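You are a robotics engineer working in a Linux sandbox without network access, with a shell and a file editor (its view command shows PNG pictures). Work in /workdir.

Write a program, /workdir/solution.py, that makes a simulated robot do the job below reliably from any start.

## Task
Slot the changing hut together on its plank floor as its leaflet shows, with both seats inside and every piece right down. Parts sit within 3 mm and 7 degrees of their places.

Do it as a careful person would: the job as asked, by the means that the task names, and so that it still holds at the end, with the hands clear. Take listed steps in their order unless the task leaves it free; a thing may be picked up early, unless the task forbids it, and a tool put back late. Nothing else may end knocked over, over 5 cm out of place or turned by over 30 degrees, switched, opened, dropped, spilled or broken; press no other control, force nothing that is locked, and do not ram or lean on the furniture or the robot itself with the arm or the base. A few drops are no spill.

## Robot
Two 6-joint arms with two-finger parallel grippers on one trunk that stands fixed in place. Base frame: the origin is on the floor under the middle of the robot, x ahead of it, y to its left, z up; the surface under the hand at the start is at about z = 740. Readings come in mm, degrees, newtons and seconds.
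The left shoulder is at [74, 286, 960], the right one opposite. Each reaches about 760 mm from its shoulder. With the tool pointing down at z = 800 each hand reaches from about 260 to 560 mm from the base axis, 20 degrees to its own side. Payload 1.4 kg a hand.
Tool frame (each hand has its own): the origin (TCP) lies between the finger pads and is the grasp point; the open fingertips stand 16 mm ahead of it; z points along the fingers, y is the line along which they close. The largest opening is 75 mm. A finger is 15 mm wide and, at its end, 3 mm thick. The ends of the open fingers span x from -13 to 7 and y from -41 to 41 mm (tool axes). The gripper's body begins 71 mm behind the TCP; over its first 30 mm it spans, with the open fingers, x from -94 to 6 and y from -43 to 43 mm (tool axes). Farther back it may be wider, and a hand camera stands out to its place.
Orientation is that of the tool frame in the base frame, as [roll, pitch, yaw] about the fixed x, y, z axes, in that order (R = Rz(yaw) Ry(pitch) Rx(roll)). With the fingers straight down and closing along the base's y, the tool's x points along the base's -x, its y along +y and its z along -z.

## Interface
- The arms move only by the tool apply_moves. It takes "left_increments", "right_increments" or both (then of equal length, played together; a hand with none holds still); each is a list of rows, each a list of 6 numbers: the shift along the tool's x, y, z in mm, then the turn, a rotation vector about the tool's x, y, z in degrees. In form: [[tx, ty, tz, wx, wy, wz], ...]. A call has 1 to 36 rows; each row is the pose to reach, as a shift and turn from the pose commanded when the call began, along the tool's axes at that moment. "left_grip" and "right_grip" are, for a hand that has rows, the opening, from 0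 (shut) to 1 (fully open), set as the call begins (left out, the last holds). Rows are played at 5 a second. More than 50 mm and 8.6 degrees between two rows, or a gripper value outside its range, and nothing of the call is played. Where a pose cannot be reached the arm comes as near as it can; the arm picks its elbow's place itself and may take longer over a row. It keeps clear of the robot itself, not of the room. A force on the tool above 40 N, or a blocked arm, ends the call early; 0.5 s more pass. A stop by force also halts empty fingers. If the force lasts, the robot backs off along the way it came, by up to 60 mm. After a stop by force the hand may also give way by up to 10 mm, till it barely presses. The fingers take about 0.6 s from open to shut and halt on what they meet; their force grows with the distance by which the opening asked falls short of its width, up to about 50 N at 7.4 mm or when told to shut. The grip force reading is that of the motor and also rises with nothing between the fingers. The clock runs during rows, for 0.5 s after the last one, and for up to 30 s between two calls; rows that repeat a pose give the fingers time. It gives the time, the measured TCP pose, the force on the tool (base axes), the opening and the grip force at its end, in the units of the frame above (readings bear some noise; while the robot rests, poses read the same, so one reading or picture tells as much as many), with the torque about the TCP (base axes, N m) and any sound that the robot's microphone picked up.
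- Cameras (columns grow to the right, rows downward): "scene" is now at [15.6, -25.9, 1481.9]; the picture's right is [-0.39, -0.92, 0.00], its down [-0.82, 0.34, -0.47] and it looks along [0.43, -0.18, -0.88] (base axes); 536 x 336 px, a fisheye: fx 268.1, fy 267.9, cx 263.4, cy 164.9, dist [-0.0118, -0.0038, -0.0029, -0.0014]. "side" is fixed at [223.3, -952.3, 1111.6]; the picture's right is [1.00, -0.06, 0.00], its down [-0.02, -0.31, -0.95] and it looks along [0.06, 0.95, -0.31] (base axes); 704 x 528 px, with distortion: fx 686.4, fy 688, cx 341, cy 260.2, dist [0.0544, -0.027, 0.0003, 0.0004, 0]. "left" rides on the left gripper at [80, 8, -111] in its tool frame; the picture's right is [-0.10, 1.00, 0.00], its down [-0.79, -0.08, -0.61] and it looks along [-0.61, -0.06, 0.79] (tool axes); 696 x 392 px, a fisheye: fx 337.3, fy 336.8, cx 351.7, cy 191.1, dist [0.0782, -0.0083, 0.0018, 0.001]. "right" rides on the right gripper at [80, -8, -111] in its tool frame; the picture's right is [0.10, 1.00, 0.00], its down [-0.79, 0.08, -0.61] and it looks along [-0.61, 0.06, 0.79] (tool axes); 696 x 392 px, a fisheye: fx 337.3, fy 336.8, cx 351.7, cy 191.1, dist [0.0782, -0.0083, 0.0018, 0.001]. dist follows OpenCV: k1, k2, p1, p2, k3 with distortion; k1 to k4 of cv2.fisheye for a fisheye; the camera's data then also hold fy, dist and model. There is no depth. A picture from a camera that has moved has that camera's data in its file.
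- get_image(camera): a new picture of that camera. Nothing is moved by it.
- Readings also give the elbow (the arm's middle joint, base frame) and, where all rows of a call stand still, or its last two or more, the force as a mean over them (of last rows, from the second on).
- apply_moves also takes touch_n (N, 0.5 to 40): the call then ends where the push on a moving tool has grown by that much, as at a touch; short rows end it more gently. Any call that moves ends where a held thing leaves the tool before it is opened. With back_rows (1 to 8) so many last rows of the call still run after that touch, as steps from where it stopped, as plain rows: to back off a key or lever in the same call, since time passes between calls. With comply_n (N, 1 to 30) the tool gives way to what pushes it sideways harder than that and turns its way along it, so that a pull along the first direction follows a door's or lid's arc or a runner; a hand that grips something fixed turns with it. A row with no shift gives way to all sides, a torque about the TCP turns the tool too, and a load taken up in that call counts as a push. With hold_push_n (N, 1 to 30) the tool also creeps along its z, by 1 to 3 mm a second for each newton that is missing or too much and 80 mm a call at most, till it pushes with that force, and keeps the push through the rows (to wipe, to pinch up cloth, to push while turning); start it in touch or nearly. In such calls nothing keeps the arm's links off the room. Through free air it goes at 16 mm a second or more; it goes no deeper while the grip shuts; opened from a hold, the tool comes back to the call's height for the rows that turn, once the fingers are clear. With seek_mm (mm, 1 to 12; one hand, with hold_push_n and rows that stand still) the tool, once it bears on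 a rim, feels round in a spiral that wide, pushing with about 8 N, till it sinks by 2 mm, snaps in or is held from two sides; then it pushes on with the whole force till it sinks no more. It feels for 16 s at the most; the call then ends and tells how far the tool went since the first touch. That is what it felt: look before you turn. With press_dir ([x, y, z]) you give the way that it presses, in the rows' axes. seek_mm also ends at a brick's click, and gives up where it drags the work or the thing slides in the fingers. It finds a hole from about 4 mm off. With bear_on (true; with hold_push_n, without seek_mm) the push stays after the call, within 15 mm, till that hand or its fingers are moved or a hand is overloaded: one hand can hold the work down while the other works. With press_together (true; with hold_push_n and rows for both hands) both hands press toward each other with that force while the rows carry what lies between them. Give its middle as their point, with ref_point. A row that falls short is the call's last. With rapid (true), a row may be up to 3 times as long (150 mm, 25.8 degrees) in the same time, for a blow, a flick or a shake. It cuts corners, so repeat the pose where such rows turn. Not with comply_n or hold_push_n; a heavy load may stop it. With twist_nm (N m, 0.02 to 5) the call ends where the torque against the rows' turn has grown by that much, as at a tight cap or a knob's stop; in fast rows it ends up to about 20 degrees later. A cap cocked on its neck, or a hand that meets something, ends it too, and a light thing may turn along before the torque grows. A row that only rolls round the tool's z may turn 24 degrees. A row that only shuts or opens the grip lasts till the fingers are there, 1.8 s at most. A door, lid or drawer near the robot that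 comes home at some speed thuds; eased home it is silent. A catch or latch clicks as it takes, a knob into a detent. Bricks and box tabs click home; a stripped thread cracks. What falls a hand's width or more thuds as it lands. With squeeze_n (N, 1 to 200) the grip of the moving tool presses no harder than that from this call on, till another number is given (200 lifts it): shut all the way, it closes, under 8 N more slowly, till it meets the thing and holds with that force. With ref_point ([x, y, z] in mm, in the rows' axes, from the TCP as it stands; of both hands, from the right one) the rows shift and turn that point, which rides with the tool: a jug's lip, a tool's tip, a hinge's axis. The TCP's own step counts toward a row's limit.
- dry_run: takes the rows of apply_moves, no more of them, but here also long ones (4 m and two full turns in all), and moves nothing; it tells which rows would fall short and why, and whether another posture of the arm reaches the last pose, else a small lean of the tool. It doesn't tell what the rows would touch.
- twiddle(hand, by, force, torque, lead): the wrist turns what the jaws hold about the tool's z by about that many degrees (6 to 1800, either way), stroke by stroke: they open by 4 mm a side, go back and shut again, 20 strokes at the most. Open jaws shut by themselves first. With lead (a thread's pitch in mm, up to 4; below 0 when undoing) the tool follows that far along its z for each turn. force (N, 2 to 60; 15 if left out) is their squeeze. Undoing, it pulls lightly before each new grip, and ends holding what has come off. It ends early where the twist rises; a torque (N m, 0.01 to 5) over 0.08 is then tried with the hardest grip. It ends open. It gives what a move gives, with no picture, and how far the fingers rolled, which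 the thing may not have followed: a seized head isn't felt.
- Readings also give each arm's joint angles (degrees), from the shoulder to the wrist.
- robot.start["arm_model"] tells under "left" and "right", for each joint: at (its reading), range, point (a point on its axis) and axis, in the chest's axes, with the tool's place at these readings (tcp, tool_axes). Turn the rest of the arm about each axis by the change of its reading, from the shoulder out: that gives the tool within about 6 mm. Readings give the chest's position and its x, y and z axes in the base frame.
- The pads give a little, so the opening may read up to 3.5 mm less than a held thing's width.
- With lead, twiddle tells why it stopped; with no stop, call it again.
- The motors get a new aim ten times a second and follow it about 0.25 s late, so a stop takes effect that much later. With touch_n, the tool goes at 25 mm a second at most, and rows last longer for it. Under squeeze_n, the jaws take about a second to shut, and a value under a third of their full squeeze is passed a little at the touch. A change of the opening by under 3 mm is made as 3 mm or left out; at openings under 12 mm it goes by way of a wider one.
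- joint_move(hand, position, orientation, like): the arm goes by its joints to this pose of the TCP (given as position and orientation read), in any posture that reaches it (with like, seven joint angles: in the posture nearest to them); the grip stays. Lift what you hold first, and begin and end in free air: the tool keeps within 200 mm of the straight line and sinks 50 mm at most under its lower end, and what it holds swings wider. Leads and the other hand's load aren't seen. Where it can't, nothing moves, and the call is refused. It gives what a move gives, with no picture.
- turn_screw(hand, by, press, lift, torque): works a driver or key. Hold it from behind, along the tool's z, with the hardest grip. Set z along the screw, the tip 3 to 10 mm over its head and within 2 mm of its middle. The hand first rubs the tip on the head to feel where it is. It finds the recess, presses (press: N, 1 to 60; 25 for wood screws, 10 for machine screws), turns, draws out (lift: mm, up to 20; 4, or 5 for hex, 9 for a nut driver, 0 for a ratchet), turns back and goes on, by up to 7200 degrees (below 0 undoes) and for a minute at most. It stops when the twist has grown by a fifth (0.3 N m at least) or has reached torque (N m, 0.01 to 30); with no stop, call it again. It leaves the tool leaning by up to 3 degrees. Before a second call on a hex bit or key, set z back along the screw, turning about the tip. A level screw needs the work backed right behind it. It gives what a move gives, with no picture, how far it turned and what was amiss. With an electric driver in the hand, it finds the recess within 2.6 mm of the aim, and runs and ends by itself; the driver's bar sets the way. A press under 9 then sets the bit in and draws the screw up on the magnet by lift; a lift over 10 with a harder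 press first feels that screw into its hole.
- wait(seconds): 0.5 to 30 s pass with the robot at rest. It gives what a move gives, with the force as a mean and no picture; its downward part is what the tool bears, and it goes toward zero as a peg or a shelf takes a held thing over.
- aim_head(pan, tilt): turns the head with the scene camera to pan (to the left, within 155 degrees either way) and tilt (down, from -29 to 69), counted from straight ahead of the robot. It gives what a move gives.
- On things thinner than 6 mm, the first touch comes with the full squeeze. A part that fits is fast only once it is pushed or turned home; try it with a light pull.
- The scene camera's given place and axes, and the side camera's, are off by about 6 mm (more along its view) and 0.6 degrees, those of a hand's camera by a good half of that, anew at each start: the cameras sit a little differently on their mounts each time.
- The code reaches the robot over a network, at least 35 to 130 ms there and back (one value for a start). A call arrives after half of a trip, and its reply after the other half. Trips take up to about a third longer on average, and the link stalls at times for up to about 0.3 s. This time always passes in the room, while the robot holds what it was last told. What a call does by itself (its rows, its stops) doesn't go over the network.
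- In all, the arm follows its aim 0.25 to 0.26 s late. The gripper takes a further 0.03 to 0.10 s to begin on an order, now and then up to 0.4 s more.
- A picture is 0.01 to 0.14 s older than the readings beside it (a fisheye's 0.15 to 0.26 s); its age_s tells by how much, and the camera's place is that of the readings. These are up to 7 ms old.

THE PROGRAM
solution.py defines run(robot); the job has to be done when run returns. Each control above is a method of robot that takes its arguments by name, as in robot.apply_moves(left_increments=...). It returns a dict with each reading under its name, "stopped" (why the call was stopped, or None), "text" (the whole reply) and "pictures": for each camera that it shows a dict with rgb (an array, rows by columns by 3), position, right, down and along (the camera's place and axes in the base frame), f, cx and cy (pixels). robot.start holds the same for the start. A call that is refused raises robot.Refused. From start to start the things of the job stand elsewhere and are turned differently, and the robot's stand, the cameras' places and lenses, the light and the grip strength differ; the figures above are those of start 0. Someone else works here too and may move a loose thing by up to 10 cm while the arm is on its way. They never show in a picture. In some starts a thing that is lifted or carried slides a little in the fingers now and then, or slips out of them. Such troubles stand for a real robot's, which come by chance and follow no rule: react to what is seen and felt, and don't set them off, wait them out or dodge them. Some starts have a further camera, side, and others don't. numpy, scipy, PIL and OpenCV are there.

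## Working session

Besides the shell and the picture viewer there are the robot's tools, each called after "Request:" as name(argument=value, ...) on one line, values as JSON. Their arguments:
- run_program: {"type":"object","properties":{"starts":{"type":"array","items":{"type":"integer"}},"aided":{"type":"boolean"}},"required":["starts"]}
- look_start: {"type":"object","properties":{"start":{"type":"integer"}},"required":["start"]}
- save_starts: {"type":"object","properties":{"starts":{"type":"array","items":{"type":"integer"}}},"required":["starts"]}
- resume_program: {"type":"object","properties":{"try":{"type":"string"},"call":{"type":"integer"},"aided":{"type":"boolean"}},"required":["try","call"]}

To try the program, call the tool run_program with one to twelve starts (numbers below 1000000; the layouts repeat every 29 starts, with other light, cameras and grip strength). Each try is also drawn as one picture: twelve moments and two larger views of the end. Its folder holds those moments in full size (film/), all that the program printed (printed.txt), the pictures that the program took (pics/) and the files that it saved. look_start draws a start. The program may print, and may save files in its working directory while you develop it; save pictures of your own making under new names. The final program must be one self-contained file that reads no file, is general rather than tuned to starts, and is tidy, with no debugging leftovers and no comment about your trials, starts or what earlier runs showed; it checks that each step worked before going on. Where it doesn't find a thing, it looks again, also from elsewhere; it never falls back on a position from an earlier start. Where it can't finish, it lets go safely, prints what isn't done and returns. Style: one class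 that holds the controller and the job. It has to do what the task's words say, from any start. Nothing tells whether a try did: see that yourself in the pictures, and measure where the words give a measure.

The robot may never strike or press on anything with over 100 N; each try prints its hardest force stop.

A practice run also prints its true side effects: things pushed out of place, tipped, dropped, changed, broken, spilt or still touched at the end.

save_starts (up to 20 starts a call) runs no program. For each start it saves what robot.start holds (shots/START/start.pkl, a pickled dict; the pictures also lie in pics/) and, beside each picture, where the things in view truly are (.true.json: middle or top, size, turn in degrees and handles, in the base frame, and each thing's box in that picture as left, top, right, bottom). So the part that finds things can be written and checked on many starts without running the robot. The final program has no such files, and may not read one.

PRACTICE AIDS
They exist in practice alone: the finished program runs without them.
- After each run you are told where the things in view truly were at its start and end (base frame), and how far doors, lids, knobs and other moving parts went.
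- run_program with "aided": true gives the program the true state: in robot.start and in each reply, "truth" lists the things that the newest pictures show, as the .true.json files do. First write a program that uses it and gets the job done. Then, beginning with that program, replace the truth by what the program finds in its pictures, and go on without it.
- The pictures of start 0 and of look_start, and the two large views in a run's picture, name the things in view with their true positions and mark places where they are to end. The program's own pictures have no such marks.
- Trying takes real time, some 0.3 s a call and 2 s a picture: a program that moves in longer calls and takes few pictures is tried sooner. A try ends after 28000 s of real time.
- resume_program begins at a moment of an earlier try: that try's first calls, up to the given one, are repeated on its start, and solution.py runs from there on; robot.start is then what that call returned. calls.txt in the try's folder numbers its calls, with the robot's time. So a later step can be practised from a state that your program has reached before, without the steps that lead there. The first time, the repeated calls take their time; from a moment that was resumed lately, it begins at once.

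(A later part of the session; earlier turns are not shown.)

```bash
cd /workdir; cat dev/src/15_arms.py dev/src/17_plan.py
```

```text
    # ---------------------------------------------------------------- arms

    def arm_of(self, name):
        """An arm's geometry, and what is known so far of how its true place differs from its readings."""
        start = self.robot.start
        model = start["arm_model"][name]
        chest, tool = frame(start["chest position"]), frame(model["tcp"])
        chest[:3, :3], tool[:3, :3] = (Rotation.from_matrix(np.transpose(axes)).as_matrix()
                                       for axes in (start["chest axes"], model["tool_axes"]))
        axes, limits = np.array(model["axis"])[JOINTS], np.array(model["range"])[JOINTS]
        doubts = [2] * 6 + [0, .3, .4, 1.5, 1.5, 0] + [.5] * 6 + [0] * 6 + [1.5] * 3 + [.4] * 3
        arm = Record(name=name, chest=chest, flange=tool, axes=axes / norm(axes, axis=1, keepdims=True),
                     points=np.array(model["point"])[JOINTS], rest=np.array(model["at"])[JOINTS],
                     low=limits[:, 0] + (3, 3, 31, 2, 3, 3), high=limits[:, 1] - (3, 3, 3, 2, 3, 3),
                     errors=np.zeros(len(doubts)), doubt=np.diag(np.square(doubts)), rest_error=np.zeros(6),
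                     seen=NEUTRAL, mounted=False, part=None, hold=None)
        self.read(arm, start)
        arm.aim = arm.angles
        arm.mount = inv(self.posture(arm, arm.angles).read) @ self.base @ self.view_of(name, start["pictures"][name]).reading
        return arm

    def posture(self, arm, angles):
        """Where the motors put the tool at these angles (read), and where it then truly is (tool)."""
        pose, axes, points = self.base @ arm.chest, np.empty((6, 3)), np.empty((6, 3))
        for i, turn in enumerate(angles - arm.rest):
            axes[i], points[i] = pose[:3, :3] @ arm.axes[i], apply(pose, arm.points[i])
            joint = frame(turn=arm.axes[i] * turn)
            joint[:3, 3] = arm.points[i] - joint[:3, :3] @ arm.points[i]
            pose = pose @ joint
        read = pose @ arm.flange
        rates = twists(axes, points, read[:3, 3])
        masses = np.array([points[2], points[3], apply(read, (-35, 0, -100))])
        levers = cross(axes[:, None], masses - points[:, None])[..., 2]
        loads = (levers * (np.arange(6)[:, None] < (2, 3, 6))).sum(1) / 100
        shifts, own = np.eye(6), np.zeros((6, 6))
        shifts[:, 3:] = twists(np.eye(3), 0, read[:3, 3])
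        own[:3, :3] = own[3:, 3:] = read[:3, :3]
        terms = np.hstack([rates, rates * loads, rates * (angles - NEUTRAL) / 100, shifts, own])
        nearness = np.exp(-((angles - arm.seen) ** 2).sum() / 40 ** 2)
        return Record(read=read, tool=displaced(read, terms @ arm.errors + nearness * arm.rest_error),
                      axes=axes, points=points, rates=rates, terms=terms, friction=FRICTION + DRAG * np.abs(loads))

    def spread(self, arm):
        """How far the tool may be from where it is thought to be, as a covariance."""
        terms = self.posture(arm, arm.angles).terms
        return terms @ arm.doubt @ terms.T + np.diag(np.square([.9] * 3 + [.3] * 3))

    def learn(self, arm, tool, improve):
        """Takes note of the tool's true pose; with improve, also of the joints' offsets and sag that it tells of."""
        posture = self.posture(arm, arm.angles)
        error = difference(posture.read, tool)
        if improve:
            gain = arm.doubt @ posture.terms.T @ inv(self.spread(arm))
            arm.errors = arm.errors + gain @ (error - posture.terms @ arm.errors)
            arm.doubt = arm.doubt - gain @ posture.terms @ arm.doubt
        arm.rest_error, arm.seen = error - posture.terms @ arm.errors, arm.angles
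        self.update(arm)

    def update(self, arm):
        arm.tool = self.posture(arm, arm.angles).tool
        if arm.part:
            arm.part.pose = arm.tool @ arm.hold

    def read(self, arm, reply):
        """Takes an arm's readings. The tool's pose is read more finely than the joints, so it refines them."""
        pose = frame(reply[arm.name + "_position"])
        pose[:3, :3] = Rotation.from_euler("xyz", reply[arm.name + "_orientation"], degrees=True).as_matrix()
        angles = np.array(reply[arm.name + "_joint angles"])[JOINTS]
        posture = self.posture(arm, angles)
        miss = posture.rates.T @ difference(posture.read, self.base @ pose)
        arm.angles = angles + np.linalg.solve(posture.rates.T @ posture.rates + np.eye(6), miss)
        arm.gap = reply[arm.name + "_finger_gap"]
        self.update(arm)

    def solve(self, arm, goal, angles=NEUTRAL, hold=SAME):
        """Joint angles that bring the tool, or what it holds, to the goal, and the miss.

        The joints truly stand otherwise than they are read, and they have to be within their limits both ways.
        """
        angles, reached = self.descend(arm, "tool", goal, angles, hold)
        if (np.minimum(angles - arm.low, arm.high - angles) < (8, 8, 30, 15, 8, 8)).any():
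            possible = self.descend(arm, "read", reached, angles, hold)[1]
            if norm(difference(reached, possible)) > .3:
                angles, reached = self.descend(arm, "tool", possible, angles, hold)
        return angles, difference(reached, goal)

    def descend(self, arm, kind, goal, angles, hold):
        """The angles that bring this kind of pose nearest to the goal, and that pose. At a limit the turn gives way."""
        weights = np.array([1, 1, 1, .3, .3, .3])
        for turn in range(30):
            posture = self.posture(arm, angles)
            pose = getattr(posture, kind) @ hold
            miss, rates = difference(pose, goal), twists(posture.axes, posture.points, pose[:3, 3]) * weights[:, None]
            for _ in range(4):
                step = np.linalg.solve(rates.T @ rates + 1e-3 * np.eye(6), rates.T @ (miss * weights))
                blocked = (angles <= arm.low) & (step < 0) | (angles >= arm.high) & (step > 0)
                if not blocked.any():
                    break
                rates[:, blocked] = 0
            size = np.abs(step).max()
            angles = np.clip(angles + step * 20 / max(size, 20), arm.low, arm.high)
            if size < .02 or turn > 8 and size < .01 * norm(miss):
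                break
        return angles, pose

    # -------------------------------------------------------------- moving

    def play(self, arm, path, **options):
        """Commands one set of joint angles after the other, with rows between them where a step is too long."""
        path = [arm.aim] + list(path)
        path = [angles for a, b, step in zip(path, path[1:], np.diff(self.lengths(arm, path)))
                for angles in np.linspace(a, b, int(step / 41) + 2)[1:]]
        for first in range(0, len(path), 36):
            command = inv(self.posture(arm, arm.aim).read)
            rows = [six(command @ self.posture(arm, angles).read).tolist() for angles in path[first:first + 36]]
            try:
                reply = self.robot.apply_moves(**{arm.name + "_increments": rows}, **options)
            except self.robot.Refused as refusal:
                raise Trouble(f"the {arm.name} arm refused a move ({refusal})") from None
            arm.aim = path[first + len(rows) - 1]
            for each in self.arms:
                self.read(each, reply)
            if reply["stopped"] or "out of reach" in reply["text"]:
                short = norm(difference(self.posture(arm, arm.aim).tool, arm.tool)[:3])
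                self.anchor()
                if reply["stopped"] or short > 15:
                    raise Trouble(f"the {arm.name} arm stopped short ({reply['stopped'] or 'out of reach'})")

    def anchor(self):
        """Sends both arms to where they are, so that their commands are known again."""
        for arm in self.arms:
            arm.aim = arm.angles
            pose, like = inv(self.base) @ self.posture(arm, arm.aim).read, np.zeros(7)
            like[JOINTS] = arm.aim
            with suppress(self.robot.Refused):
                self.robot.joint_move(hand=arm.name, position=pose[:3, 3].tolist(), like=like.tolist(),
                                      orientation=Rotation.from_matrix(pose[:3, :3]).as_euler("xyz", True).tolist())

    def relax(self, arm):
        """Commands an arm to where it is, so that it stops pressing."""
        self.play(arm, [arm.angles])

    def lengths(self, arm, path):
        """The way along a path, in mm, with a degree counted as 5 mm."""
        poses = [self.posture(arm, angles).read for angles in path]
        steps = np.array([difference(a, b) for a, b in zip(poses, poses[1:])]).reshape(-1, 2, 3)
        return np.r_[0, np.cumsum((norm(steps, axis=2) * (1, 5)).max(1) + 1e-6)]

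    def follow(self, arm, path, pace):
        """Goes along a path by about pace mm a row, leading each joint by what its friction holds it back."""
        lengths = self.lengths(arm, path)
        if lengths[-1] < 1:
            return
        speeds = np.ones(int(lengths[-1] / pace) + 3)
        speeds[[0, -1]], speeds[[1, -2]] = .3, .7
        rows = between(path, lengths, np.r_[0, np.cumsum(speeds)] * lengths[-1] / speeds.sum())
        rows = [row + .9 * self.posture(arm, row).friction * np.clip(step / .03, -1, 1)
                for row, step in zip(rows[1:], np.diff(rows, axis=0))]
        self.play(arm, rows + [rows[-1], path[-1]])

    def hurry(self, arm, path):
        """Follows a path through free air, and makes sure that the arm has got to its end."""
        self.follow(arm, path, 28)
        if np.abs(arm.aim - arm.angles).max() > 4:
            self.anchor()
            raise Trouble(f"the {arm.name} arm did not get where it was sent")

    def shake(self, arm, path, swings):
        """Goes along a short path, swinging the joints to and fro so that friction does not hold them off it."""
        posture, count = self.posture(arm, path[-1]), 4 * swings
        axes, ticks = posture.axes, np.arange(count + 8)
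        signs = np.sign([1, 1, -axes[1] @ axes[2], -axes[1] @ axes[3], 1, -axes[0] @ axes[5] + 1e-9])
        sizes = np.interp(ticks, (0, count, count + 8), (1.4, 1.15, .7)) * np.resize([-1, -1, 1, 1], len(ticks))
        rows = between(path, np.linspace(0, count, len(path)), ticks) + sizes[:, None] * signs * posture.friction
        self.play(arm, list(rows) + [path[-1]])

    def line(self, arm, angles, goal, hold=SAME):
        """Joint angles along the straight line from a posture to a goal."""
        start = self.posture(arm, angles).tool @ hold
        step, path = difference(start, goal), [angles]
        for share in np.linspace(0, 1, int(norm(step[:3]) / 15) + 2)[1:]:
            path.append(self.solve(arm, displaced(start, share * step), path[-1], hold)[0])
        return path

    def glide(self, arm, goal, hold=SAME, pace=8):
        """Brings the tool, or what it holds, straight and slowly to the goal."""
        self.follow(arm, self.line(arm, arm.aim, goal, hold), pace)

    def reach(self, arm, goal):
        """Glides the tool along its fingers to the goal, and takes a new run-up while it comes to rest off it."""
        aim = goal
        for allowed in 2, 2.5, 3, 3.5, 6:
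            self.glide(arm, aim @ frame((0, 0, -18)))
            self.glide(arm, aim, pace=3)
            miss = apply(inv(goal), arm.tool[:3, 3])
            if norm(miss) < allowed:
                return
            if miss[2] < -12:
                break
            aim = aim @ frame(-.7 * miss)
        raise Trouble("something is in the fingers' way")

    def travel(self, arm, angles):
        """Takes an arm to a posture by a clear way, after the other arm has made room."""
        for mover, goal in [(self.other(arm), PARKED)] * (angles is not PARKED) + [(arm, angles)]:
            if np.abs(mover.aim - goal).max() > 2:
                path = self.route(mover, goal)
                if path is None:
                    raise Trouble(f"the {mover.name} arm has no clear way")
                self.hurry(mover, path)

    def fingers(self, arm, gap, **options):
        self.play(arm, [arm.aim] * 3, **{arm.name + "_grip": min(gap / 75, 1)}, **options)

    def other(self, arm):
        return self.arms[arm is self.arms[0]]

    # ------------------------------------------------------------ planning

    def hand(self, tool, gap):
        """The bodies of a gripper. A narrow gap lies in the fingers' shadow, which hides what is in it."""
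        fingers = [body(mesh, tool @ frame((0, side * gap / 2, 0)), masks=True)
                   for side, mesh in self.finger.items() if side or gap < 8]
        return fingers + [body(mesh, tool, masks=True) for mesh in self.palm]

    @staticmethod
    def skeleton(posture):
        """An arm's foot, shoulder, elbow and wrist, and the end of the motor that stands out from the wrist."""
        points, axis = posture.points, posture.axes[4]
        return np.vstack([points[0] - (0, 0, 60), points[1:4], points[4] + axis * (axis @ (points[4] - points[5]))])

    def bulk(self, arm, angles, gap):
        """An arm as convex solids, with the room that the other arm has to leave it."""
        posture = self.posture(arm, angles)
        joints = self.skeleton(posture)
        cube = np.array(list(product((-1, 1), repeat=3)))
        ball = np.vstack([cube / np.sqrt(3), np.eye(3), -np.eye(3)])
        return ([b.shape.planes @ inv(b.pose) - (0, 0, 0, 28) for b in self.hand(posture.tool, gap)]
                + [hull(joints[i:i + 2, None] + 75 * ball) for i in range(4)])

    def obstacles(self, without=None):
        """The table with all that stands on it, room for the leaflet and the other toys, and the robot's body.

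        The table and the board are taken a little smaller, as the fingertips may brush them.
        """
        leaflet = hull([(x, y, z) for y in (-900, 900) for x, z in ((140, -22), (340, 245), (340, -22))])
        fixed = [block(*extent[:6]) + (0, 0, 0, 2) for extent in GROUND] + [leaflet, block(-400, 400, -900, -475, -22, 90)]
        return (fixed + [block(*extent) @ inv(self.base) for extent in TRUNK]
                + [p.shape.planes @ inv(p.pose) for p in self.parts if p is not without and p.pose is not None])

    @staticmethod
    def distance(points, solids):
        """For each point, about how far it is from the nearest solid."""
        planes = np.vstack(solids).astype("f4")
        heights = planes[:, :3] @ points.T.astype("f4") + planes[:, 3:]
        ends = np.cumsum([len(s) for s in solids])
        return np.min([heights[end - len(s):end].max(0) for s, end in zip(solids, ends)], 0)

    def hand_skin(self, gap):
        return np.vstack([points + (0, side * gap / 2, 0) for side, points in self.finger_skin.items()] + [self.palm_skin])

    def own_room(self, posture, gap):
        """How far a hand, as it is commanded, stays from where the robot stops it for its beam and upper arm."""
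        hand = apply(posture.read, self.hand_skin(gap))
        upper_arm = np.vstack([posture.points[0], np.linspace(*posture.points[1:3], 14)])
        return min(self.distance(apply(inv(self.base), hand), [self.beam.shape.planes]).min() - 6,
                   cdist(hand, upper_arm).min() - 52)

    def clearance(self, arm, angles, gap, solids, load=False):
        """The room around an arm, and with load around its piece. Wrist and camera are to keep more than the fingers."""
        posture, hand = self.posture(arm, angles), self.hand_skin(gap)
        links = between(self.skeleton(posture), range(5), np.linspace(2, 4, 15))
        points = [apply(posture.tool, hand), links]
        margins = [np.clip(-hand[:, 2] / 15, 0, 8), np.full(len(links), 45)]
        if load and arm.part:
            points.append(apply(posture.tool @ arm.hold, arm.part.skin))
            margins.append(np.zeros(len(points[-1])))
        room, own = (self.distance(np.vstack(points), solids) - np.concatenate(margins)).min(), self.own_room(posture, gap)
        return room if own > 0 else min(room, own)

    def route(self, arm, angles, others=()):
        """A low way up, across and down that keeps clear of everything and of these other solids, or None."""
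        other = self.other(arm)
        solids = self.obstacles(arm.part) + self.bulk(other, other.angles, other.gap) + list(others)
        rooms = [self.clearance(arm, end, arm.gap, solids, True) for end in (arm.aim, angles)]
        front = apply(self.base, (BEAM[1], 0, 0))[0]
        best, least = None, -12
        for height in 85, 110, 140, 170, 200, 240, 280, 50, -50:
            legs = []
            for end in arm.aim, angles:
                pose = self.posture(arm, end).tool
                rise = max(height - pose[2, 3], 0)
                forward = np.clip(front + 130 - pose[0, 3], 0, max(rise - 20, 0))
                legs.append(self.line(arm, end, frame((forward, 0, rise)) @ pose) if rise else [end])
            count = int(np.abs(legs[0][-1] - legs[1][-1]).max() / 2.5) + 2
            path = legs[0][:-1] + list(np.linspace(legs[0][-1], legs[1][-1], count)) + legs[1][-2::-1]
            ways = self.lengths(arm, path)
            needs = np.minimum(np.minimum(rooms[0] + .2 * ways, rooms[1] + .2 * (ways[-1] - ways)) - 2, 20)
            spare = 0
            for i in np.random.default_rng(0).permutation(len(path)):
                room = self.clearance(arm, path[i], arm.gap, solids, True)
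                spare = min(spare, room - needs[i] if room >= min(needs[i], 4) else -np.inf)
                if spare <= least:
                    break
            if spare > least:
                best, least = path, spare
            if least > -1:
                break
        return best

    def opening(self, arm, part, grip, angles):
        """How far to open the fingers round a piece: half way to where they would touch something else."""
        solids = self.obstacles(part)
        touch = next((spare for spare in range(24, 72, 4) if self.clearance(arm, angles, grip.width + spare, solids) < 0), 72)
        return grip.width + touch / 2

    @staticmethod
    def hover(part, goal):
        """Where a piece is held, clear of everything, to be looked at before it is put down."""
        return frame((-part.away, 0, part.guides[0][0] + 17)) @ goal

    @staticmethod
    def lifted(part, tool):
        """The tool after a piece is lifted: a loose one along the fingers, any other straight out of its slot."""
        return tool @ frame((0, 0, -LIFT)) if part.loose else raised(tool, LIFT)

    def stations(self, arm, tool, above):
        """Gives the joint angles and the miss for the tool at a grip, above it, and drawn back from it."""
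        angles = NEUTRAL
        for pose in tool, above, withdrawn(tool):
            angles, miss = self.solve(arm, pose, angles)
            yield angles, miss

    def rate(self, arm, part, tool, above, width, give, care):
        """The postures at one end of a move and their cost: how tilted and stretched they are, and how tight the room."""
        cost, postures = 0, []
        for (angles, miss), tilt, weight in zip(self.stations(arm, tool, above), (give, give + 5, 20), (1, .3, 0)):
            reached = norm(miss[:3]) < 1 and norm(miss[3:]) < tilt + part.leeway
            room = self.clearance(arm, angles, width + 12, self.obstacles(part)) + part.leeway if reached else 0
            if room < .5:
                return Record(cost=np.inf)
            cost += weight * (care * (max(75 - angles[2], 0) / 18) ** 2 + 8 / (room + 1)) + 8 * norm(miss[3:]) / tilt
            squeeze = max(1 - self.own_room(self.posture(arm, angles), width + 24) / 16, 0)
            cost += (2 * squeeze ** 2 + 10 * max(squeeze - .8, 0)) * (1 + len(part.troubles))
            postures.append(angles)
        return Record(cost=cost, postures=postures)

    def taking(self, arm, part, grip, source):
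        """A move's first half. Close to the beam the hand may lean away from it, as far as the piece can follow."""
        cramped = (inv(self.base) @ source)[0, 3] < BEAM[1] + 90
        ways = []
        for lean in (0,) if not cramped else (0, 10, 20) if part.loose else (0, 4):
            approach = grip.pose @ frame((0, 0, lean / 4), (np.copysign(lean, (source @ grip.pose)[0, 1]), 0, 0))
            tool = source @ approach
            way = self.rate(arm, part, tool, self.lifted(part, tool), grip.width, 16 - lean / 2, .7)
            vars(way).update(arm=arm, part=part, grip=grip, source=source, approach=approach, cost=way.cost + lean / 3)
            ways.append(way)
        return min(ways, key=lambda way: way.cost)

    def placing(self, arm, part, grip, goal):
        """A move's second half."""
        return self.rate(arm, part, goal @ grip.pose, self.hover(part, goal) @ grip.pose, grip.width, part.give, 1)

    def moves(self, part, source, goals, limit, known):
        """The moves that take a piece to one of these goals for less than the limit. known keeps the rated halves."""
        def half(rate, place):
            key = rate, arm.name, id(grip), id(place)
            if key not in known:
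                known[key] = rate(arm, part, grip, place)
            return known[key]

        def downward(place):
            return place[2] @ grip.pose[:, 2] < -.3

        for grip, arm in product([grip for grip in part.grips if grip.cost + 1 < limit], self.arms):
            for goal in filter(downward, goals * bool(downward(source))):
                if self.final(part, goal) and grip.cost + half(self.placing, goal).cost >= limit:
                    continue
                move = half(self.taking, source)
                if grip.cost + move.cost >= limit:
                    break
                cost = grip.cost + move.cost + half(self.placing, goal).cost
                if cost < limit:
                    yield Record(**dict(vars(move), goal=goal, cost=cost))

    @staticmethod
    def final(part, goal):
        return any(goal is place for place in part.goals)

    def free(self, part, stops):
        """Those of the stops where the piece would stand clear of the others."""
        solids = self.obstacles(part)
        return [stop for stop in stops if self.distance(apply(raised(stop, 22), part.skin), solids).min() > 3]

    def plan(self, part):
        """A piece's next move: the first of a way whose moves are as easy as can be, with as little leeway as will do."""
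        known = {}
        for part.leeway, limit in (0, 4), (0, 6), (0, 8), (0, 11), (2, 11), (0, 15), (0, 99), (2, 99), (5, 99):
            move = self.next_move(part, limit, known.setdefault(part.leeway, {}))
            if move:
                return move
        raise Trouble("no hand can take it to its place")

    def next_move(self, part, limit, known):
        """A move to the piece's place or, with a lower limit for each further move, to a stop from which it can go on."""
        def best(goals):
            return min(self.moves(part, part.pose, goals, limit, known), key=lambda move: move.cost, default=None)

        move, onward = best(part.goals), part.goals
        for kind in [] if move else part.stops:
            limit, stops = limit - 2, [stop for stop in self.free(part, kind) if norm(difference(part.pose, stop)) > 15]
            for stop in stops:
                if (first := best([stop])) and any(self.moves(part, stop, onward, limit, known)):
                    return first
            onward = onward + stops
        return move

    def viewpoints(self, arm, point, solids, yaws, pitches, distances, sides=(0,)):
        """Clear postures in which a hand's camera sees the point just below the open fingers, or to a side of them."""
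        for yaw, pitch, side in product(yaws, pitches, sides):
            turn = hand_pose((0, 0, 0), yaw, pitch)
            for distance in distances:
                sight = arm.mount[:3, 3] + distance * np.array([-.41, side, .91]) / np.hypot(1, side)
                angles, miss = self.solve(arm, frame(point - apply(turn, sight)) @ turn)
                if norm(miss) < 5 and angles[2] > 42 and self.clearance(arm, angles, 75, solids) > 25:
                    yield angles
                    break

    def lookouts(self, arm, point, yaws, pitches, distance=290):
        """Viewpoints that keep the hand above anything that may lie on the table unseen."""
        solids = self.obstacles() + [block(-300, 200, -500, 500, -20, 60)]
        return self.viewpoints(arm, point, solids, yaws, pitches, np.add(distance, (0, 50, 110)))

    def way_to_watch(self, move):
        """The free hand's way to where its camera best sees what the working hand's own camera can't, or None."""
        arm, watcher, part, grip = move.arm, self.other(move.arm), move.part, inv(move.arm.hold)
        busy = [solid for angles, _ in self.stations(arm, move.goal @ grip, self.hover(part, move.goal) @ grip)
                for solid in self.bulk(arm, angles, 45)]
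        busy += [part.shape.planes @ inv(pose) for pose in (move.goal, self.hover(part, move.goal))]
        pose = raised(move.goal, part.guides[-1][0] + 10)
        tool = pose @ grip
        near = [p for p in self.parts if p is not part and p.pose is not None and norm(p.pose[:2, 3]) < 150]
        things = [(part.shape, pose)] + [(b.shape, b.pose) for b in near + self.hand(tool, move.grip.width) + [self.beam]]
        point = apply(pose, (0, 0, part.skin[:, 2].mean() / 2))
        drop = max(point[2] - 60, 0)        # a high piece is watched from farther off, together with the plank floor

        def worth(angles):
            seat = self.posture(watcher, angles).tool
            camera = seat @ watcher.mount
            own = [(b.shape, b.pose) for b in self.hand(seat, 75)]
            owners = self.render(self.lenses[watcher.name], camera, things + own)[2]
            size, floor = np.sqrt([(owners == 0).sum(), (owners == 1).sum()])
            sight = (point - camera[:3, 3]) / norm(point - camera[:3, 3])
            return size * (.3 + abs(sight @ tool[:3, 1])) * (min(.3 + floor / 250, 1) if part.play else 1)

        inward = -np.sign(self.posture(watcher, NEUTRAL).points[0, 1] - self.base[1, 3])
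        postures = self.viewpoints(watcher, point - (0, 0, drop), self.obstacles(part) + busy, inward * np.arange(-20, 131, 25),
                                   (10, 25, 40, 55), np.add((210, 260, 320, 380), .8 * drop), (-.8, -.4, 0, .4, .8))
        postures = sorted(postures, key=worth, reverse=True)[3 * len(part.troubles):]
        paths = (self.route(watcher, angles, busy) for angles in postures[:24])
        return next((path for path in paths if path), None)
```

```bash
cd /workdir; cat dev/src/20_vision.py
```

```text
    # ------------------------------------------------------------ pictures

    def lens_of(self, camera, picture):
        """A camera's optics, with four rays for each pixel."""
        if camera not in self.lenses:
            height, width = picture["rgb"].shape[:2]
            lens = Record(poly=np.r_[np.asarray(picture["dist"])[3::-1], 1], size=(width, height),
                          focal=np.array([picture["f"], picture["fy"]]), centre=np.array([picture["cx"], picture["cy"]]))
            row, column = np.mgrid[:2 * height, :2 * width]
            pixels = np.stack([column / 2 - .25 + (row % 2 - .5) / 4, row / 2 - .25 - (column % 2 - .5) / 4], -1)
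            rays = unproject(lens, pixels).astype("f4")
            lens.ray_x, lens.ray_y = rays[..., 0].copy(), rays[..., 1].copy()
            self.lenses[camera] = lens
        return self.lenses[camera]

    @staticmethod
    def tones(rgb, blur):
        """Brightness and two colour contrasts on a log scale, which light and shade shift but don't stretch."""
        logs = np.log(cv2.GaussianBlur(rgb.astype("f4"), (0, 0), blur) + 25)
        return logs @ np.array([[.33, 1, .5], [.33, -1, .5], [.33, 0, -1]], "f4")

    @staticmethod
    def slopes(tones):
        return np.stack([cv2.Sobel(tones, -1, 1, 0) / 8, cv2.Sobel(tones, -1, 0, 1) / 8], -1)

    def view_of(self, camera, picture):
        reading = np.eye(4)
        axes = np.array([picture["right"], picture["down"], picture["along"]]).T
        reading[:3, :3], reading[:3, 3] = Rotation.from_matrix(axes).as_matrix(), picture["position"]
        return Record(camera=camera, lens=self.lens_of(camera, picture), rgb=picture["rgb"], reading=reading,
                      tones=self.tones(picture["rgb"], .6), pose=None)

    @staticmethod
    def render(lens, camera_pose, things):
        """Draws (shape, pose) pairs. Gives the picture and, for each ray, 1 / depth and the thing it meets."""
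        nearness = np.zeros(lens.ray_x.shape, "f4")
        label = np.zeros(lens.ray_x.shape, "i2")
        colours, owners = [TABLE], [-1]
        to_camera = inv(camera_pose)
        for index, (mesh, pose) in enumerate(things):
            seen = to_camera @ pose
            rims, normals = apply(seen, mesh.rims), mesh.normals @ seen[:3, :3].T
            offsets = (normals * rims[mesh.starts[:-1]]).sum(1)
            pixels = 2 * project(lens, rims)
            low, high = (f.reduceat(pixels, mesh.starts[:-1]) for f in (np.minimum, np.maximum))
            margin = 3 + (high - low).max(1, keepdims=True) ** 2 / 8000
            low, high = (np.clip(v, 0, 2 * np.array(lens.size)).astype(int) for v in (low - margin, high + margin))
            ahead = np.maximum.reduceat(rims[:, 2], mesh.starts[:-1]) > 5
            upness = mesh.normals @ pose[2, :3]
            shaded = mesh.colours * np.interp(upness, (-1, 0, 1), (.4, .55, 1))[:, None]
            for i in np.flatnonzero((offsets < -1e-3) & ahead & (high > low).all(1)):
                window = np.s_[low[i, 1]:high[i, 1], low[i, 0]:high[i, 0]]
                x, y = lens.ray_x[window], lens.ray_y[window]
                corners = rims[mesh.starts[i]:mesh.starts[i + 1]:4].tolist()
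                a, b, c = (normals[i] / offsets[i]).tolist()
                near = a * x + b * y + c
                hit = near > (0 if mesh.opening[i] else nearness[window])
                for (px, py, pz), (qx, qy, qz) in zip(corners, corners[1:] + corners[:1]):
                    hit &= (py * qz - pz * qy) * x + (pz * qx - px * qz) * y <= py * qx - px * qy
                np.copyto(nearness[window], 0 if mesh.opening[i] else near, where=hit)
                np.copyto(label[window], len(colours), where=hit)
                colours.append(shaded[i])
                owners.append(index)
        image = cv2.resize(np.array(colours).astype("u1")[label], lens.size, interpolation=cv2.INTER_AREA)
        return image, nearness, np.array(owners, "i1")[label]

    @staticmethod
    def profiles(tones, pixels, normals, reach):
        """The change of the tones across edges, from -reach to reach pixels."""
        steps = np.arange(-reach - .5, reach + 1)[None, :, None] * normals[:, None] + pixels[:, None]
        along = normals[:, None, ::-1] * (1, -1)
        lines = sum(cv2.remap(tones, (steps + shift * along).astype("f4"), None, cv2.INTER_LINEAR,
                              borderMode=cv2.BORDER_REPLICATE) for shift in (-1, 0, 1))
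        return np.diff(lines, axis=1) / 3

    def edges(self, view, bodies):
        """Points on the drawn edges of the bodies that have a weight, each with the profile it should show."""
        image, nearness, owner = self.render(view.lens, view.pose, [(b.shape, b.pose) for b in bodies])
        tones = self.tones(image, 1.0)
        slopes = self.slopes(tones)
        xx, xy, yy = (cv2.GaussianBlur((slopes[..., i] * slopes[..., j]).sum(2), (0, 0), 1.0)
                      for i, j in ((0, 0), (0, 1), (1, 1)))
        strength = np.sqrt((slopes ** 2).sum((2, 3)))
        straight = np.hypot(xx - yy, 2 * xy) > .6 * (xx + yy)
        height, width = strength.shape
        cells = (strength * straight)[:height // 4 * 4, :width // 4 * 4].reshape(height // 4, 4, -1, 4)
        cells = cells.swapaxes(1, 2).reshape(height // 4, -1, 16)
        row, column = np.nonzero(cells.max(2) > .02)
        best = cells[row, column].argmax(1)
        row, column = 4 * row + best // 4, 4 * column + best % 4
        keep = (row > 4) & (row < height - 5) & (column > 4) & (column < width - 5)
        row, column = row[keep], column[keep]
        angle = np.arctan2(2 * xy[row, column], (xx - yy)[row, column]) / 2
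        normals = np.stack([np.cos(angle), np.sin(angle)], 1)
        dx, dy = np.rint(normals).astype(int).T
        keep = strength[row, column] >= np.maximum(strength[row + dy, column + dx], strength[row - dy, column - dx])
        rows, columns = (np.stack([2 * v[:, None] + offset.ravel() for v, offset in
                                   zip((row, column), np.mgrid[-2:4, -2:4])]))
        near, owners = nearness[rows, columns], owner[rows, columns]
        body = owners[np.arange(len(row)), near.argmax(1)]
        weights = np.array([b.weight for b in bodies] + [0])
        masks = np.array([b.masks for b in bodies] + [False])
        masked = cv2.dilate(masks[owner[::2, ::2]].astype("u1"), np.ones((11, 11)))[row, column]
        keep &= (weights[body] > 0) & ((masked == 0) | masks[body])
        close = near > .97 * near.max(1, keepdims=True)
        keep &= ~(close & masks[owners] & (weights[owners] == 0)).any(1)        # where a finger meets its piece
        own = close & (owners == body[:, None])
        depth = own.sum(1) / ((near * own).sum(1) + 1e-9)
        pixels, normals, body = np.stack([column, row], 1)[keep].astype(float), normals[keep], body[keep]
        found = Record(body=body, pixels=pixels, normals=normals, weight=weights[body], image=image,
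                       points=apply(view.pose, unproject(view.lens, pixels) * depth[keep, None]), expected=None)
        if len(body):
            found.expected = self.profiles(tones, pixels, normals, 3)
            found.slope = np.einsum("nij,nj->ni", slopes[row, column][keep], normals)
        return found

    def matches(self, view, pixels, normals, expected, reach):
        """For each edge and each shift across it: how well its profile fits there, and the exact shift."""
        windows = np.lib.stride_tricks.sliding_window_view(self.profiles(view.tones, pixels, normals, reach + 4), 7, 1)
        expected = expected * np.hanning(11)[2:-2, None]
        size = norm(expected, axis=(1, 2))[:, None] + 1e-9
        overlap = np.einsum("nsck,nkc->ns", windows, expected) / size
        likeness = overlap / np.sqrt(np.einsum("nsck,nsck->ns", windows, windows) + (.35 * size) ** 2 + .02 ** 2)
        before, peak, after = overlap[:, :-2], overlap[:, 1:-1], overlap[:, 2:]
        quality = np.where((peak >= before) & (peak > after), np.clip(likeness[:, 1:-1], 0, 1) ** 3, 0)
        fraction = np.clip((after - before) / (2 * np.maximum(2 * peak - before - after, 1e-6)), -.5, .5)
        return quality, np.arange(-reach, reach + 1) + fraction

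    @staticmethod
    def align(quality, places, rates, weight, state):
        """The change of the unknowns that lays the edges on their matches, heeding ever nearer matches only."""
        change = np.zeros(len(state))
        for width in np.geomspace(.35 * quality.shape[1], .8, 10):
            belief = quality * np.exp(-.5 * ((places - (rates @ change)[:, None]) / width) ** 2)
            total = belief.sum(1)
            trust = weight * total / (total + .08) * belief.max(1) ** .3 / max(width, 1) ** 2
            information = rates.T @ (rates * trust[:, None]) + np.eye(len(state))
            change = np.linalg.solve(information, rates.T @ (trust * (belief * places).sum(1) / (total + 1e-9)) - state)
        misses = places - (rates @ change)[:, None]
        return change, information, (quality * np.exp(-.5 * (misses / 1.2) ** 2)).max(1)

    @staticmethod
    def motion(view, found, bodies, unknowns):
        """How the edge points move in the picture with each unknown, in pixels for each of its sigmas."""
        to_camera = inv(view.pose)
        seen = apply(to_camera, found.points)
        flow = np.stack([project(view.lens, seen + step) - project(view.lens, seen - step)
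                         for step in np.eye(3) / 2], -1) @ to_camera[:3, :3]
        columns = []
        for unknown in unknowns:
            moves = [any(b is m for m in unknown.moves) for b in bodies]
            sign = np.array(moves, float)[found.body] - any(view is m for m in unknown.moves)
            arm = found.points - unknown.pose[:3, 3]
            axes = unknown.pose[:3, :3].T
            shifts = np.concatenate([np.tile(axes, (len(arm), 1, 1)), np.radians(np.cross(axes, arm[:, None]))], 1)
            columns.append(sign[:, None, None] * (flow @ shifts.swapaxes(1, 2)) @ unknown.spread)
        return np.concatenate(columns, 2)

    def search(self, view, found, motion, state):
        """Tries a grid of larger steps along the least certain directions, refines the best ones, and picks one."""
        odds = found.weight * np.minimum(norm(found.slope, axis=1), .1) ** 2
        chosen = np.random.default_rng(0).choice(len(odds), min(len(odds), 400), False, odds / odds.sum())
        motion, pixels, normals = motion[chosen], found.pixels[chosen], found.normals[chosen]
        _, gains, directions = np.linalg.svd(motion.reshape(-1, motion.shape[2]) / np.sqrt(len(motion)), False)
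        gains, directions = gains[:4], directions[:4]
        cell = 2.
        while np.prod(2 * np.floor(3 * gains / cell) + 1) > 9000:
            cell *= 1.1
        counts = np.floor(3 * gains / cell).astype(int)
        grid = np.stack(np.meshgrid(*[np.arange(-n, n + 1) * cell / (g + 1e-9) for n, g in zip(counts, gains)],
                                    indexing="ij"), -1).reshape(-1, len(gains))
        grid = grid[norm(grid, axis=1) <= 3.3]
        steps = grid @ directions
        slopes = self.slopes(self.tones(view.rgb, .9))
        slopes /= np.sqrt((slopes ** 2).sum((2, 3), keepdims=True) + .03 ** 2)
        field = cv2.GaussianBlur(slopes.reshape(*slopes.shape[:2], 6), (0, 0), cell / 3)
        wanted = (found.slope[chosen, :, None] * normals[:, None]).reshape(-1, 6).astype("f4")
        wanted /= np.sqrt((wanted ** 2).sum(1, keepdims=True) + .03 ** 2)
        spots = np.rint(pixels + np.einsum("nij,hj->hni", motion, steps, optimize=True)).astype(int)
        spots = np.clip(spots, 0, np.array(view.lens.size) - 1)
        scores = np.einsum("hnc,nc->h", field[spots[..., 1], spots[..., 0]], wanted)
        scores *= 1 - .02 * ((steps + state) ** 2).sum(1)
        rates, weight = np.einsum("ni,nij->nj", normals, motion), found.weight[chosen]
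        results = []
        while len(results) < 14 and scores.max() > -np.inf:
            best = scores.argmax()
            scores[norm((grid - grid[best]) * gains, axis=1) < 1.5 * cell] = -np.inf
            step = steps[best]
            for reach in (int(cell) + 3, 3):
                matched = self.matches(view, pixels + motion @ step, normals, found.expected[chosen], reach)
                change, _, support = self.align(*matched, rates, weight, state + step)
                step = step + change
            results.append((support.mean() * (1 - .01 * ((step + state) ** 2).sum()), step))
        return max(results, key=lambda result: result[0])[1]

    def fit(self, views, unknowns, wide=False, passes=(6, 3)):
        """Moves cameras and bodies, within the unknowns' spreads, till the drawing lies on the pictures.

        views are (view, bodies) pairs. Each body is left with the share of its edges that were found (score),
        each unknown with what it has moved (step) and the spread that remains (left).
        """
        ends = np.cumsum([u.spread.shape[1] for u in unknowns])
        state = np.zeros(ends[-1])
        information = np.eye(len(state))

        def advance(change):
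            state[:] += change
            for unknown, part in zip(unknowns, np.split(change, ends[:-1])):
                shift = nudged(unknown.pose, unknown.spread @ part) @ inv(unknown.pose)
                for thing in [unknown] + unknown.moves:
                    thing.pose = shift @ thing.pose

        for view, bodies in views[:wide]:
            found = self.edges(view, bodies)
            if len(found.body) > 5:
                advance(self.search(view, found, self.motion(view, found, bodies, unknowns), state))
        for reach in passes:
            sets = [(view, bodies, self.edges(view, bodies)) for view, bodies in views]
            for view, bodies, found in sets:
                view.drawing = found.image
                for body in bodies:
                    body.score, body.count = 0, 0
            sets = [s for s in sets if len(s[2].body)]
            if not sets:
                break
            rates = np.vstack([np.einsum("ni,nij->nj", f.normals, self.motion(v, f, b, unknowns)) for v, b, f in sets])
            matched = [self.matches(v, f.pixels, f.normals, f.expected, reach) for v, _, f in sets]
            weight = np.concatenate([f.weight for _, _, f in sets])
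            change, information, support = self.align(*map(np.vstack, zip(*matched)), rates, weight, state)
            advance(change)
            good = support > .08
            names = np.concatenate([np.array([id(b) for b in bodies])[f.body] for _, bodies, f in sets])
            for body in (b for _, bodies, _ in sets for b in bodies):
                body.count = int((names == id(body)).sum())
                body.score = good[names == id(body)].sum() / max(body.count, 1)
        covariance = inv(information)
        for unknown, part in zip(unknowns, np.split(np.arange(len(state)), ends[:-1])):
            unknown.step = unknown.spread @ state[part]
            unknown.left = unknown.spread @ np.linalg.cholesky(covariance[np.ix_(part, part)])

    @staticmethod
    def unknown(pose, spread, *moves):
        """A shift and turn along the axes of pose, of these cameras and bodies, with its sigmas."""
        spread = np.asarray(spread, float)
        return Record(pose=pose, spread=np.diag(spread) if spread.ndim == 1 else spread, moves=list(moves))
```

```bash
cd /workdir; cat dev/src/25_seeing.py dev/src/90_run.py; cat dev/tab.py
```

```text
    # -------------------------------------------------------------- seeing

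    def picture(self, camera):
        return self.view_of(camera, self.robot.get_image(camera=camera)["pictures"][camera])

    def find_board(self):
        """Finds the work board in the head's picture. The robot's own beam shows how the camera truly sits."""
        for pan, tilt, turn in (0, 69, 6), (-15, 62, 12), (15, 62, 18):
            self.robot.aim_head(pan=pan, tilt=tilt)
            self.anchor()
            view = self.picture("scene")
            results = []
            for yaw, x, y in product((0, -turn, turn), (360, 440, 520), (-120, -30, 60)):
                view.pose = view.reading
                board, floor = (body(thing.shape, flat(x, y, 762, yaw), 1) for thing in (self.board, self.floor))
                beam = body(self.beam.shape, SAME, 0, True)
                scene = [(view, [board, floor, beam])]
                self.fit(scene, [self.unknown(board.pose, (20, 20, 2, .2, .2, 1.5), board, floor)], True, (5, 3))
                beam.weight = .5
                self.fit(scene, [self.unknown(board.pose, (15, 15, 1, .1, .1, 1), board, floor),
                                 self.unknown(view.pose, (5, 5, 7, .5, .5, .5), view)], False, (8, 4, 3))
                results.append((self.share([board, floor]), board.pose))
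            score, pose = max(results, key=lambda result: result[0])
            if score > .45:
                self.base = self.beam.pose = inv(pose)
                for arm in self.arms:
                    arm.doubt = arm.doubt + np.diag(np.square([0] * 18 + [7] * 3 + [.5] * 3 + [0] * 6))
                    self.update(arm)
                return
        raise Trouble("the work board is not to be seen")

    @staticmethod
    def share(bodies):
        """The share of these bodies' edges that the last fit has found."""
        return sum(b.score * b.count for b in bodies) / max(sum(b.count for b in bodies), 1)

    def find_camera(self, arm):
        """Finds how a hand's camera sits, from the open fingers in its picture."""
        view = self.picture(arm.name)
        view.pose = arm.mount
        hand = self.hand(SAME, arm.gap)
        for finger in hand[:2]:
            finger.weight = 1
        self.fit([(view, hand)], [self.unknown(SAME, (3, 3, 3, .05, .05, .05), view)], True, (6, 3))
        if min(finger.score for finger in hand[:2]) > .55:
            arm.mount, arm.mounted = view.pose, True

    def look(self, arms, part=None, spread=None, improve=True):
        """Takes a picture with each of these hands, and finds where the hands and, within spread, the piece truly are.

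        Gives the views. A piece that is not recognised keeps its pose and no longer counts as seen.
        """
        views = [self.picture(arm.name) for arm in arms]
        hands = {arm.name: self.hand(arm.tool, arm.gap) for arm in self.arms}
        parts = [p for p in self.parts if p.pose is not None]
        bodies = [self.board, self.beam] + parts + [b for hand in hands.values() for b in hand]
        floor = self.floor.pose

        def weigh(scenery, chosen):
            self.board.weight = scenery
            for p in parts:
                p.masks = p is part or not p.seen or self.holder(p) is not None
                p.weight = chosen * (p is part) if p.masks else scenery * (.01 if p.loose else p.trust)

        places, scores = [], []
        for arm, view in zip(arms, views):
            weigh(1, 0)
            places.append(self.find_hand(arm, view, bodies, hands[arm.name]))
            scores.append([p.score if places[-1].found and p.count > 50 else -1 for p in parts])
        for p, score in zip(parts, np.max(scores, 0)):
            if (p.loose or p is self.floor) and 0 <= score < .3:
                p.seen = False
        if part:
            self.find_piece(part, spread, [(view, bodies) for view in views], dict(zip((a.name for a in arms), places)), weigh)
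        for arm, view, place in zip(arms, views, places):
            view.found = place.found
            if part and part.seen and arm.part is part:
                arm.hold = inv(place.pose) @ part.pose
            if place.found or part and part.seen:
                self.learn(arm, place.pose, improve and place.found)
            self.update(arm)
        self.carry_along(floor)
        self.lost = any(place.lost for place in places)
        return views

    def choose(self, arms, part, poses, spread):
        """Looks for a piece at each of these poses. It keeps the first fit unless another is clearly better."""
        holder, fits = self.holder(part), []
        for part.pose in poses:
            if holder:
                holder.hold = inv(holder.tool) @ part.pose
            self.look(arms, part, spread, not fits)
            fits.append((part.score - .04 * bool(fits), part.pose, part.seen))
        _, part.pose, part.seen = max(fits, key=lambda fit: fit[0])
        if holder:
            holder.hold = inv(holder.tool) @ part.pose

    def find_hand(self, arm, view, bodies, hand):
        """Moves a hand, with its camera and its piece, till the scene lies on its picture. The floor may have slid."""
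        view.pose = arm.tool @ arm.mount
        moves, hut = [view] + hand + [arm.part] * bool(arm.part), self.with_riders(self.floor)
        things, firm = moves + hut, [b for b in bodies if b.weight >= 1]
        before = [thing.pose for thing in things]
        own = np.kron(np.eye(2), arm.tool[:3, :3])
        spread = np.linalg.cholesky(own.T @ self.spread(arm) @ own)
        best = Record(pose=arm.tool, left=spread, moves=moves, found=False, worth=.55, poses=before)
        lost = True
        for scale, slide in (1, .3), (2.5, .3), (1.5, 4):
            place = self.unknown(arm.tool, scale * spread, *moves)
            floor = self.unknown(self.floor.pose, (slide, slide, 0, 0, 0, slide / 4), *hut)
            self.fit([(view, bodies)], [place, floor], True, (6, 3) if norm(spread[:3]) < 5 else (8, 4, 3))
            vars(place).update(found=True, worth=self.share(firm) - .02 * (scale + slide - 1.3),
                               poses=[thing.pose for thing in things])
            lost = lost and place.worth < .42
            if place.worth > best.worth and sum(b.count for b in firm) > 60:
                best = place
            for thing, pose in zip(things, before):
                thing.pose = pose
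            if best is place and all(b.score > .6 for b in firm if b.count > 40):
                break
        for thing, pose in zip(things, best.poses):
            thing.pose = pose
        best.lost = lost and sum(b.count for b in firm) > 120
        return best

    def find_piece(self, part, spread, scenes, places, weigh):
        """Moves a piece till it lies on the pictures: at first alone, then together with the hands."""
        moves, holder = self.with_riders(part), self.holder(part)
        before = [thing.pose for thing in moves]
        spread = np.multiply(spread, (self.facing(part, [view.pose for view, _ in scenes]) ** 2, 1) * 3)
        for scenery in 0, 1:
            weigh(scenery, 1)
            shift = self.unknown(places[holder.name].pose if holder else part.pose, spread, *moves)
            hands = [self.unknown(p.pose, p.left * (1 + 3 * scenery * p.found), *p.moves) for p in places.values()]
            self.fit(scenes, [shift] + hands, not scenery, (4, 3) if scenery else (7,))
            for place, moved in zip(places.values(), hands):
                place.pose = moved.pose
        part.seen = bool(part.score > .5 and part.count > 12)
        for thing, pose in zip(moves * (not part.seen), before):
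            thing.pose = pose

    @staticmethod
    def facing(part, cameras):
        """How well the cameras show how a piece lies in its own plane, from 0 for a plate seen edge-on to 1."""
        sights = apply(inv(part.pose), [camera[:3, 3] for camera in cameras]) - part.skin.mean(0)
        return min(max(abs(sight[1]) / norm(sight) for sight in sights) / .3, 1) if np.ptp(part.skin[:, 1]) < 4 else 1

    def faced(self, part, arms):
        return self.facing(part, [arm.tool @ arm.mount for arm in arms]) == 1

    def on_floor(self, pose):
        return (np.abs(inv(self.floor.pose) @ pose)[:2, 3] < (95, 110)).all()

    def with_riders(self, part):
        """A piece and, if it is the plank floor, all that stands in it."""
        standing = [p for p in self.steps if part is self.floor and not p.loose and not self.holder(p)]
        return [part] + [p for p in standing if self.on_floor(p.pose)]

    def carry_along(self, before):
        """Moves the places on the plank floor as the floor has moved, and those on a piece as that piece has."""
        after, self.floor.pose = self.floor.pose, before
        shift = after @ inv(before)
        for part in self.steps:
            for place in filter(self.on_floor, part.goals + sum(part.stops, [])):
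                place[:] = shift @ place
                if part.host and not part.host.loose:
                    place[:3, 3] = apply(part.host.pose, (0, 0, 48.5))
        self.floor.pose = after

    def patches(self, view, colour):
        """The pixels whose hue is nearer to this colour than to any other of the scene."""
        palette = np.array([colour] + [c for c in PALETTE if c != colour], float)
        shades = self.tones((palette[:, None, None] * np.array([1, .7, .45])[:, None, None]).reshape(-1, 1, 3), .01)
        grey = np.abs(view.drawing - np.array(GREY)).max(2) < 3
        cast = np.median(view.tones[grey], 0) - self.tones(np.array([[GREY]]), 1)[0, 0] if grey.sum() > 500 else 0
        hues = (view.tones - cast)[..., 1:]
        nearest = np.argmin([((hues - shade) ** 2).sum(2) for shade in shades[:, 0, 1:]], 0)
        return cv2.morphologyEx((nearest < 3).astype("u1"), cv2.MORPH_OPEN, np.ones((2, 2)))

    def ground(self, x, y):
        tops = [top for x0, x1, y0, y1, _, top, _ in GROUND if x0 < x < x1 and y0 < y < y1]
        return 0 if self.on_floor(flat(x, y, 0)) else max(tops)

    def spot(self, part, arm, view):
        """Looks for a loose piece among the patches of its colour, trying each way that it may lie."""
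        mask = self.patches(view, part.colour)
        others = [self.board, self.beam] + [p for p in self.parts if p.seen]
        others = [body(b.shape, b.pose) for b in others] + self.hand(arm.tool, arm.gap)
        twins = [(p.shape, p.pose) for p in self.parts if p.colour == part.colour and p.seen]
        known = cv2.dilate((self.render(view.lens, view.pose, twins)[2][::2, ::2] >= 0).astype("u1"), np.ones((15, 15)))
        count, labels, stats, _ = cv2.connectedComponentsWithStats(cv2.dilate(mask * (1 - known), np.ones((7, 7))))
        painted_on = part.shape.rims[np.repeat((part.shape.colours == part.colour).all(1), np.diff(part.shape.starts))]
        best, most = None, .3
        for label in 1 + np.argsort(-stats[1:, cv2.CC_STAT_AREA])[:8]:
            patch = (labels == label) & (mask > 0)
            if patch.sum() < 60:
                continue
            rays = unproject(view.lens, np.argwhere(patch)[:, ::-1]) @ view.pose[:3, :3].T
            for lie in part.lies:
                level = apply(lie, painted_on).mean(0)
                points = view.pose[:3, 3] + rays * (level[2] - 18 - view.pose[2, 3]) / rays[:, 2:]
                x, y, _ = points.mean(0)
                if not (-300 < x < 200 and -480 < y < 480):
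                    continue
                long = np.linalg.eigh(np.cov(points[:, :2].T))[1][:, 1]
                pose = flat(x, y, self.ground(x, y), np.degrees(np.arctan2(long[1], long[0]))) @ frame(-level * (1, 1, 0))
                guess = body(part.shape, pose @ lie, 1)
                size = np.ptp(part.skin[:, 0])
                for spread in (size / 7, size / 7, 2, .1, .1, 6), (2, 2, 2, .5, .5, 2):
                    self.fit([(view, others + [guess])], [self.unknown(guess.pose @ inv(lie), spread, guess)], True, (5, 3))
                drawn = self.patches(Record(tones=self.tones(view.drawing, .6), drawing=view.drawing), part.colour)
                drawn = (drawn > known) & (cv2.dilate(patch.astype("u1"), np.ones((41, 41))) > 0)
                worth = guess.score * (guess.count > 20) * (drawn & patch).sum() / (drawn | patch).sum()
                if worth > most:
                    best, most = guess.pose, worth
        if best is not None:
            part.pose, part.seen, part.loose = best, True, True

    def survey(self):
        """Finds each piece whose place is not known."""
        for part in self.parts:
            if not part.seen and not self.holder(part):
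                self.find(part)

    def find(self, part):
        """Looks for a piece where it was last, then from one lookout after the other, and notes what else turns up."""
        left, right = self.arms
        spots = [(right, -110, -200), (right, -150, -360), (right, -140, -60), (right, -20, -330), (left, -120, 120),
                 (right, 40, -120), (left, 0, 260), (right, -170, -250), (right, -100, -420)]
        spots = [(arm, np.array([x, y, -16])) for arm, x, y in spots] * bool(part.lies)
        if part.pose is not None:
            middle = apply(part.pose, part.skin.mean(0))
            spots = [(arm, middle) for arm in (self.arms if middle[1] > 0 else (right, left))] + spots
        for (yaws, scale), (arm, point) in product((([0, 30, -30, 60, -60], 1), ([70, -70, 50, -50, 15, -15], 3)), spots):
            spread = np.multiply(scale, (.4, .4, .4, 2, 2, 3) if part.host and scale == 1 else (3, 3, 2, 2, 2, 3))
            if part is self.floor:
                spread = 30, 30, .1, .1, .1, 6
            postures = self.lookouts(arm, point, yaws, (-10, 5, 20, 35), 220 if part.host else 290)
            angles = next((angles for angles in postures if part.pose is None
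                           or self.facing(part, [self.posture(arm, angles).tool @ arm.mount]) == 1), None)
            if angles is None or arm.part:
                continue
            self.fingers(arm, 75)
            self.travel(arm, angles)
            view, = self.look([arm], None if part.pose is None else part, spread)
            for missing in self.steps:
                if view.found and missing.lies and not missing.seen and not self.holder(missing):
                    self.spot(missing, arm, view)
            if part.seen:
                return
        raise Trouble(f"the {part.name} is not to be seen")

def run(robot):
    HutBuilder(robot).build()
# tab.py PATTERN [N...]: plans the pieces whose names match, with true places
import re
exec(open('/workdir/dev/seats.py').read().split("def chain")[0])
pat,args=args[0],args[1:]
def chain(w,p,routes=True):
    s=''
    for k in range(4):
        t=time.time()
        try: m=w.plan(p)
        except (Trouble,W['Trouble']) as e: return s+f' NONE({time.time()-t:.0f}s)'
        t=time.time()-t
        final=any(m.goal is g for g in p.goals); a=m.arm
        pl=w.placing(a,p,m.grip,m.goal)
        a.gap=w.opening(a,p,m.grip,m.postures[0]); r1=not routes or w.route(a,m.postures[2]); gap=a.gap
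        own=min(w.own_room(w.posture(a,q),gap) for q in m.postures+pl.postures)
        a.aim=a.angles=m.postures[1]; a.part=p; a.hold=inv(m.grip.pose); a.gap=m.grip.width
        r2=not routes or w.route(a,pl.postures[1]); a.part=None; a.aim=a.angles=PARKED
        f=lambda T:''.join(_ang(T).split(']')[1].split()[:3]).replace('r-0','').replace('r0','')
        s+=f" |{a.name[0]}{'W' if m.grip.width>40 else 'S' if m.grip.width==28 else ''} c{m.cost:.0f} {f(p.pose@m.approach)} e{m.postures[0][2]:.0f}>{'' if final else '['+str(round(np.degrees(np.arccos(m.goal[2,2]))))+']'}{f(m.goal@m.grip.pose)} e{pl.postures[0][2]:.0f}{f' o{own:.0f}' if own<10 else ''}{f' L{p.leeway}' if p.leeway else ''}{'' if r1 else ' NOWAY1'}{'' if r2 else ' NOWAY2'}{f' {t:.0f}s' if t>8 else ''}"
        if final: p.pose=m.goal; p.loose=False; return s
        lie=max(p.lies or [SAME],key=lambda l:l[2,:3]@m.goal[2,:3]); p.pose=flat(*m.goal[:2,3],w.ground(*m.goal[:2,3]),np.degrees(np.arctan2(m.goal[1,0],m.goal[0,0])))@lie if p.lies else m.goal
    return s+' LOOP'
for n in map(int,args or range(29)):
    w=world(n); out=f"{n} {inv(w.base)[:2,3].round().astype(int)}"
    for p in w.steps:
        if re.search(pat,p.name): out+=f"  {p.name[:3].upper()}"+chain(w,p)
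        else: p.pose=p.goals[0]; p.loose=False
    print(out,flush=True)
```

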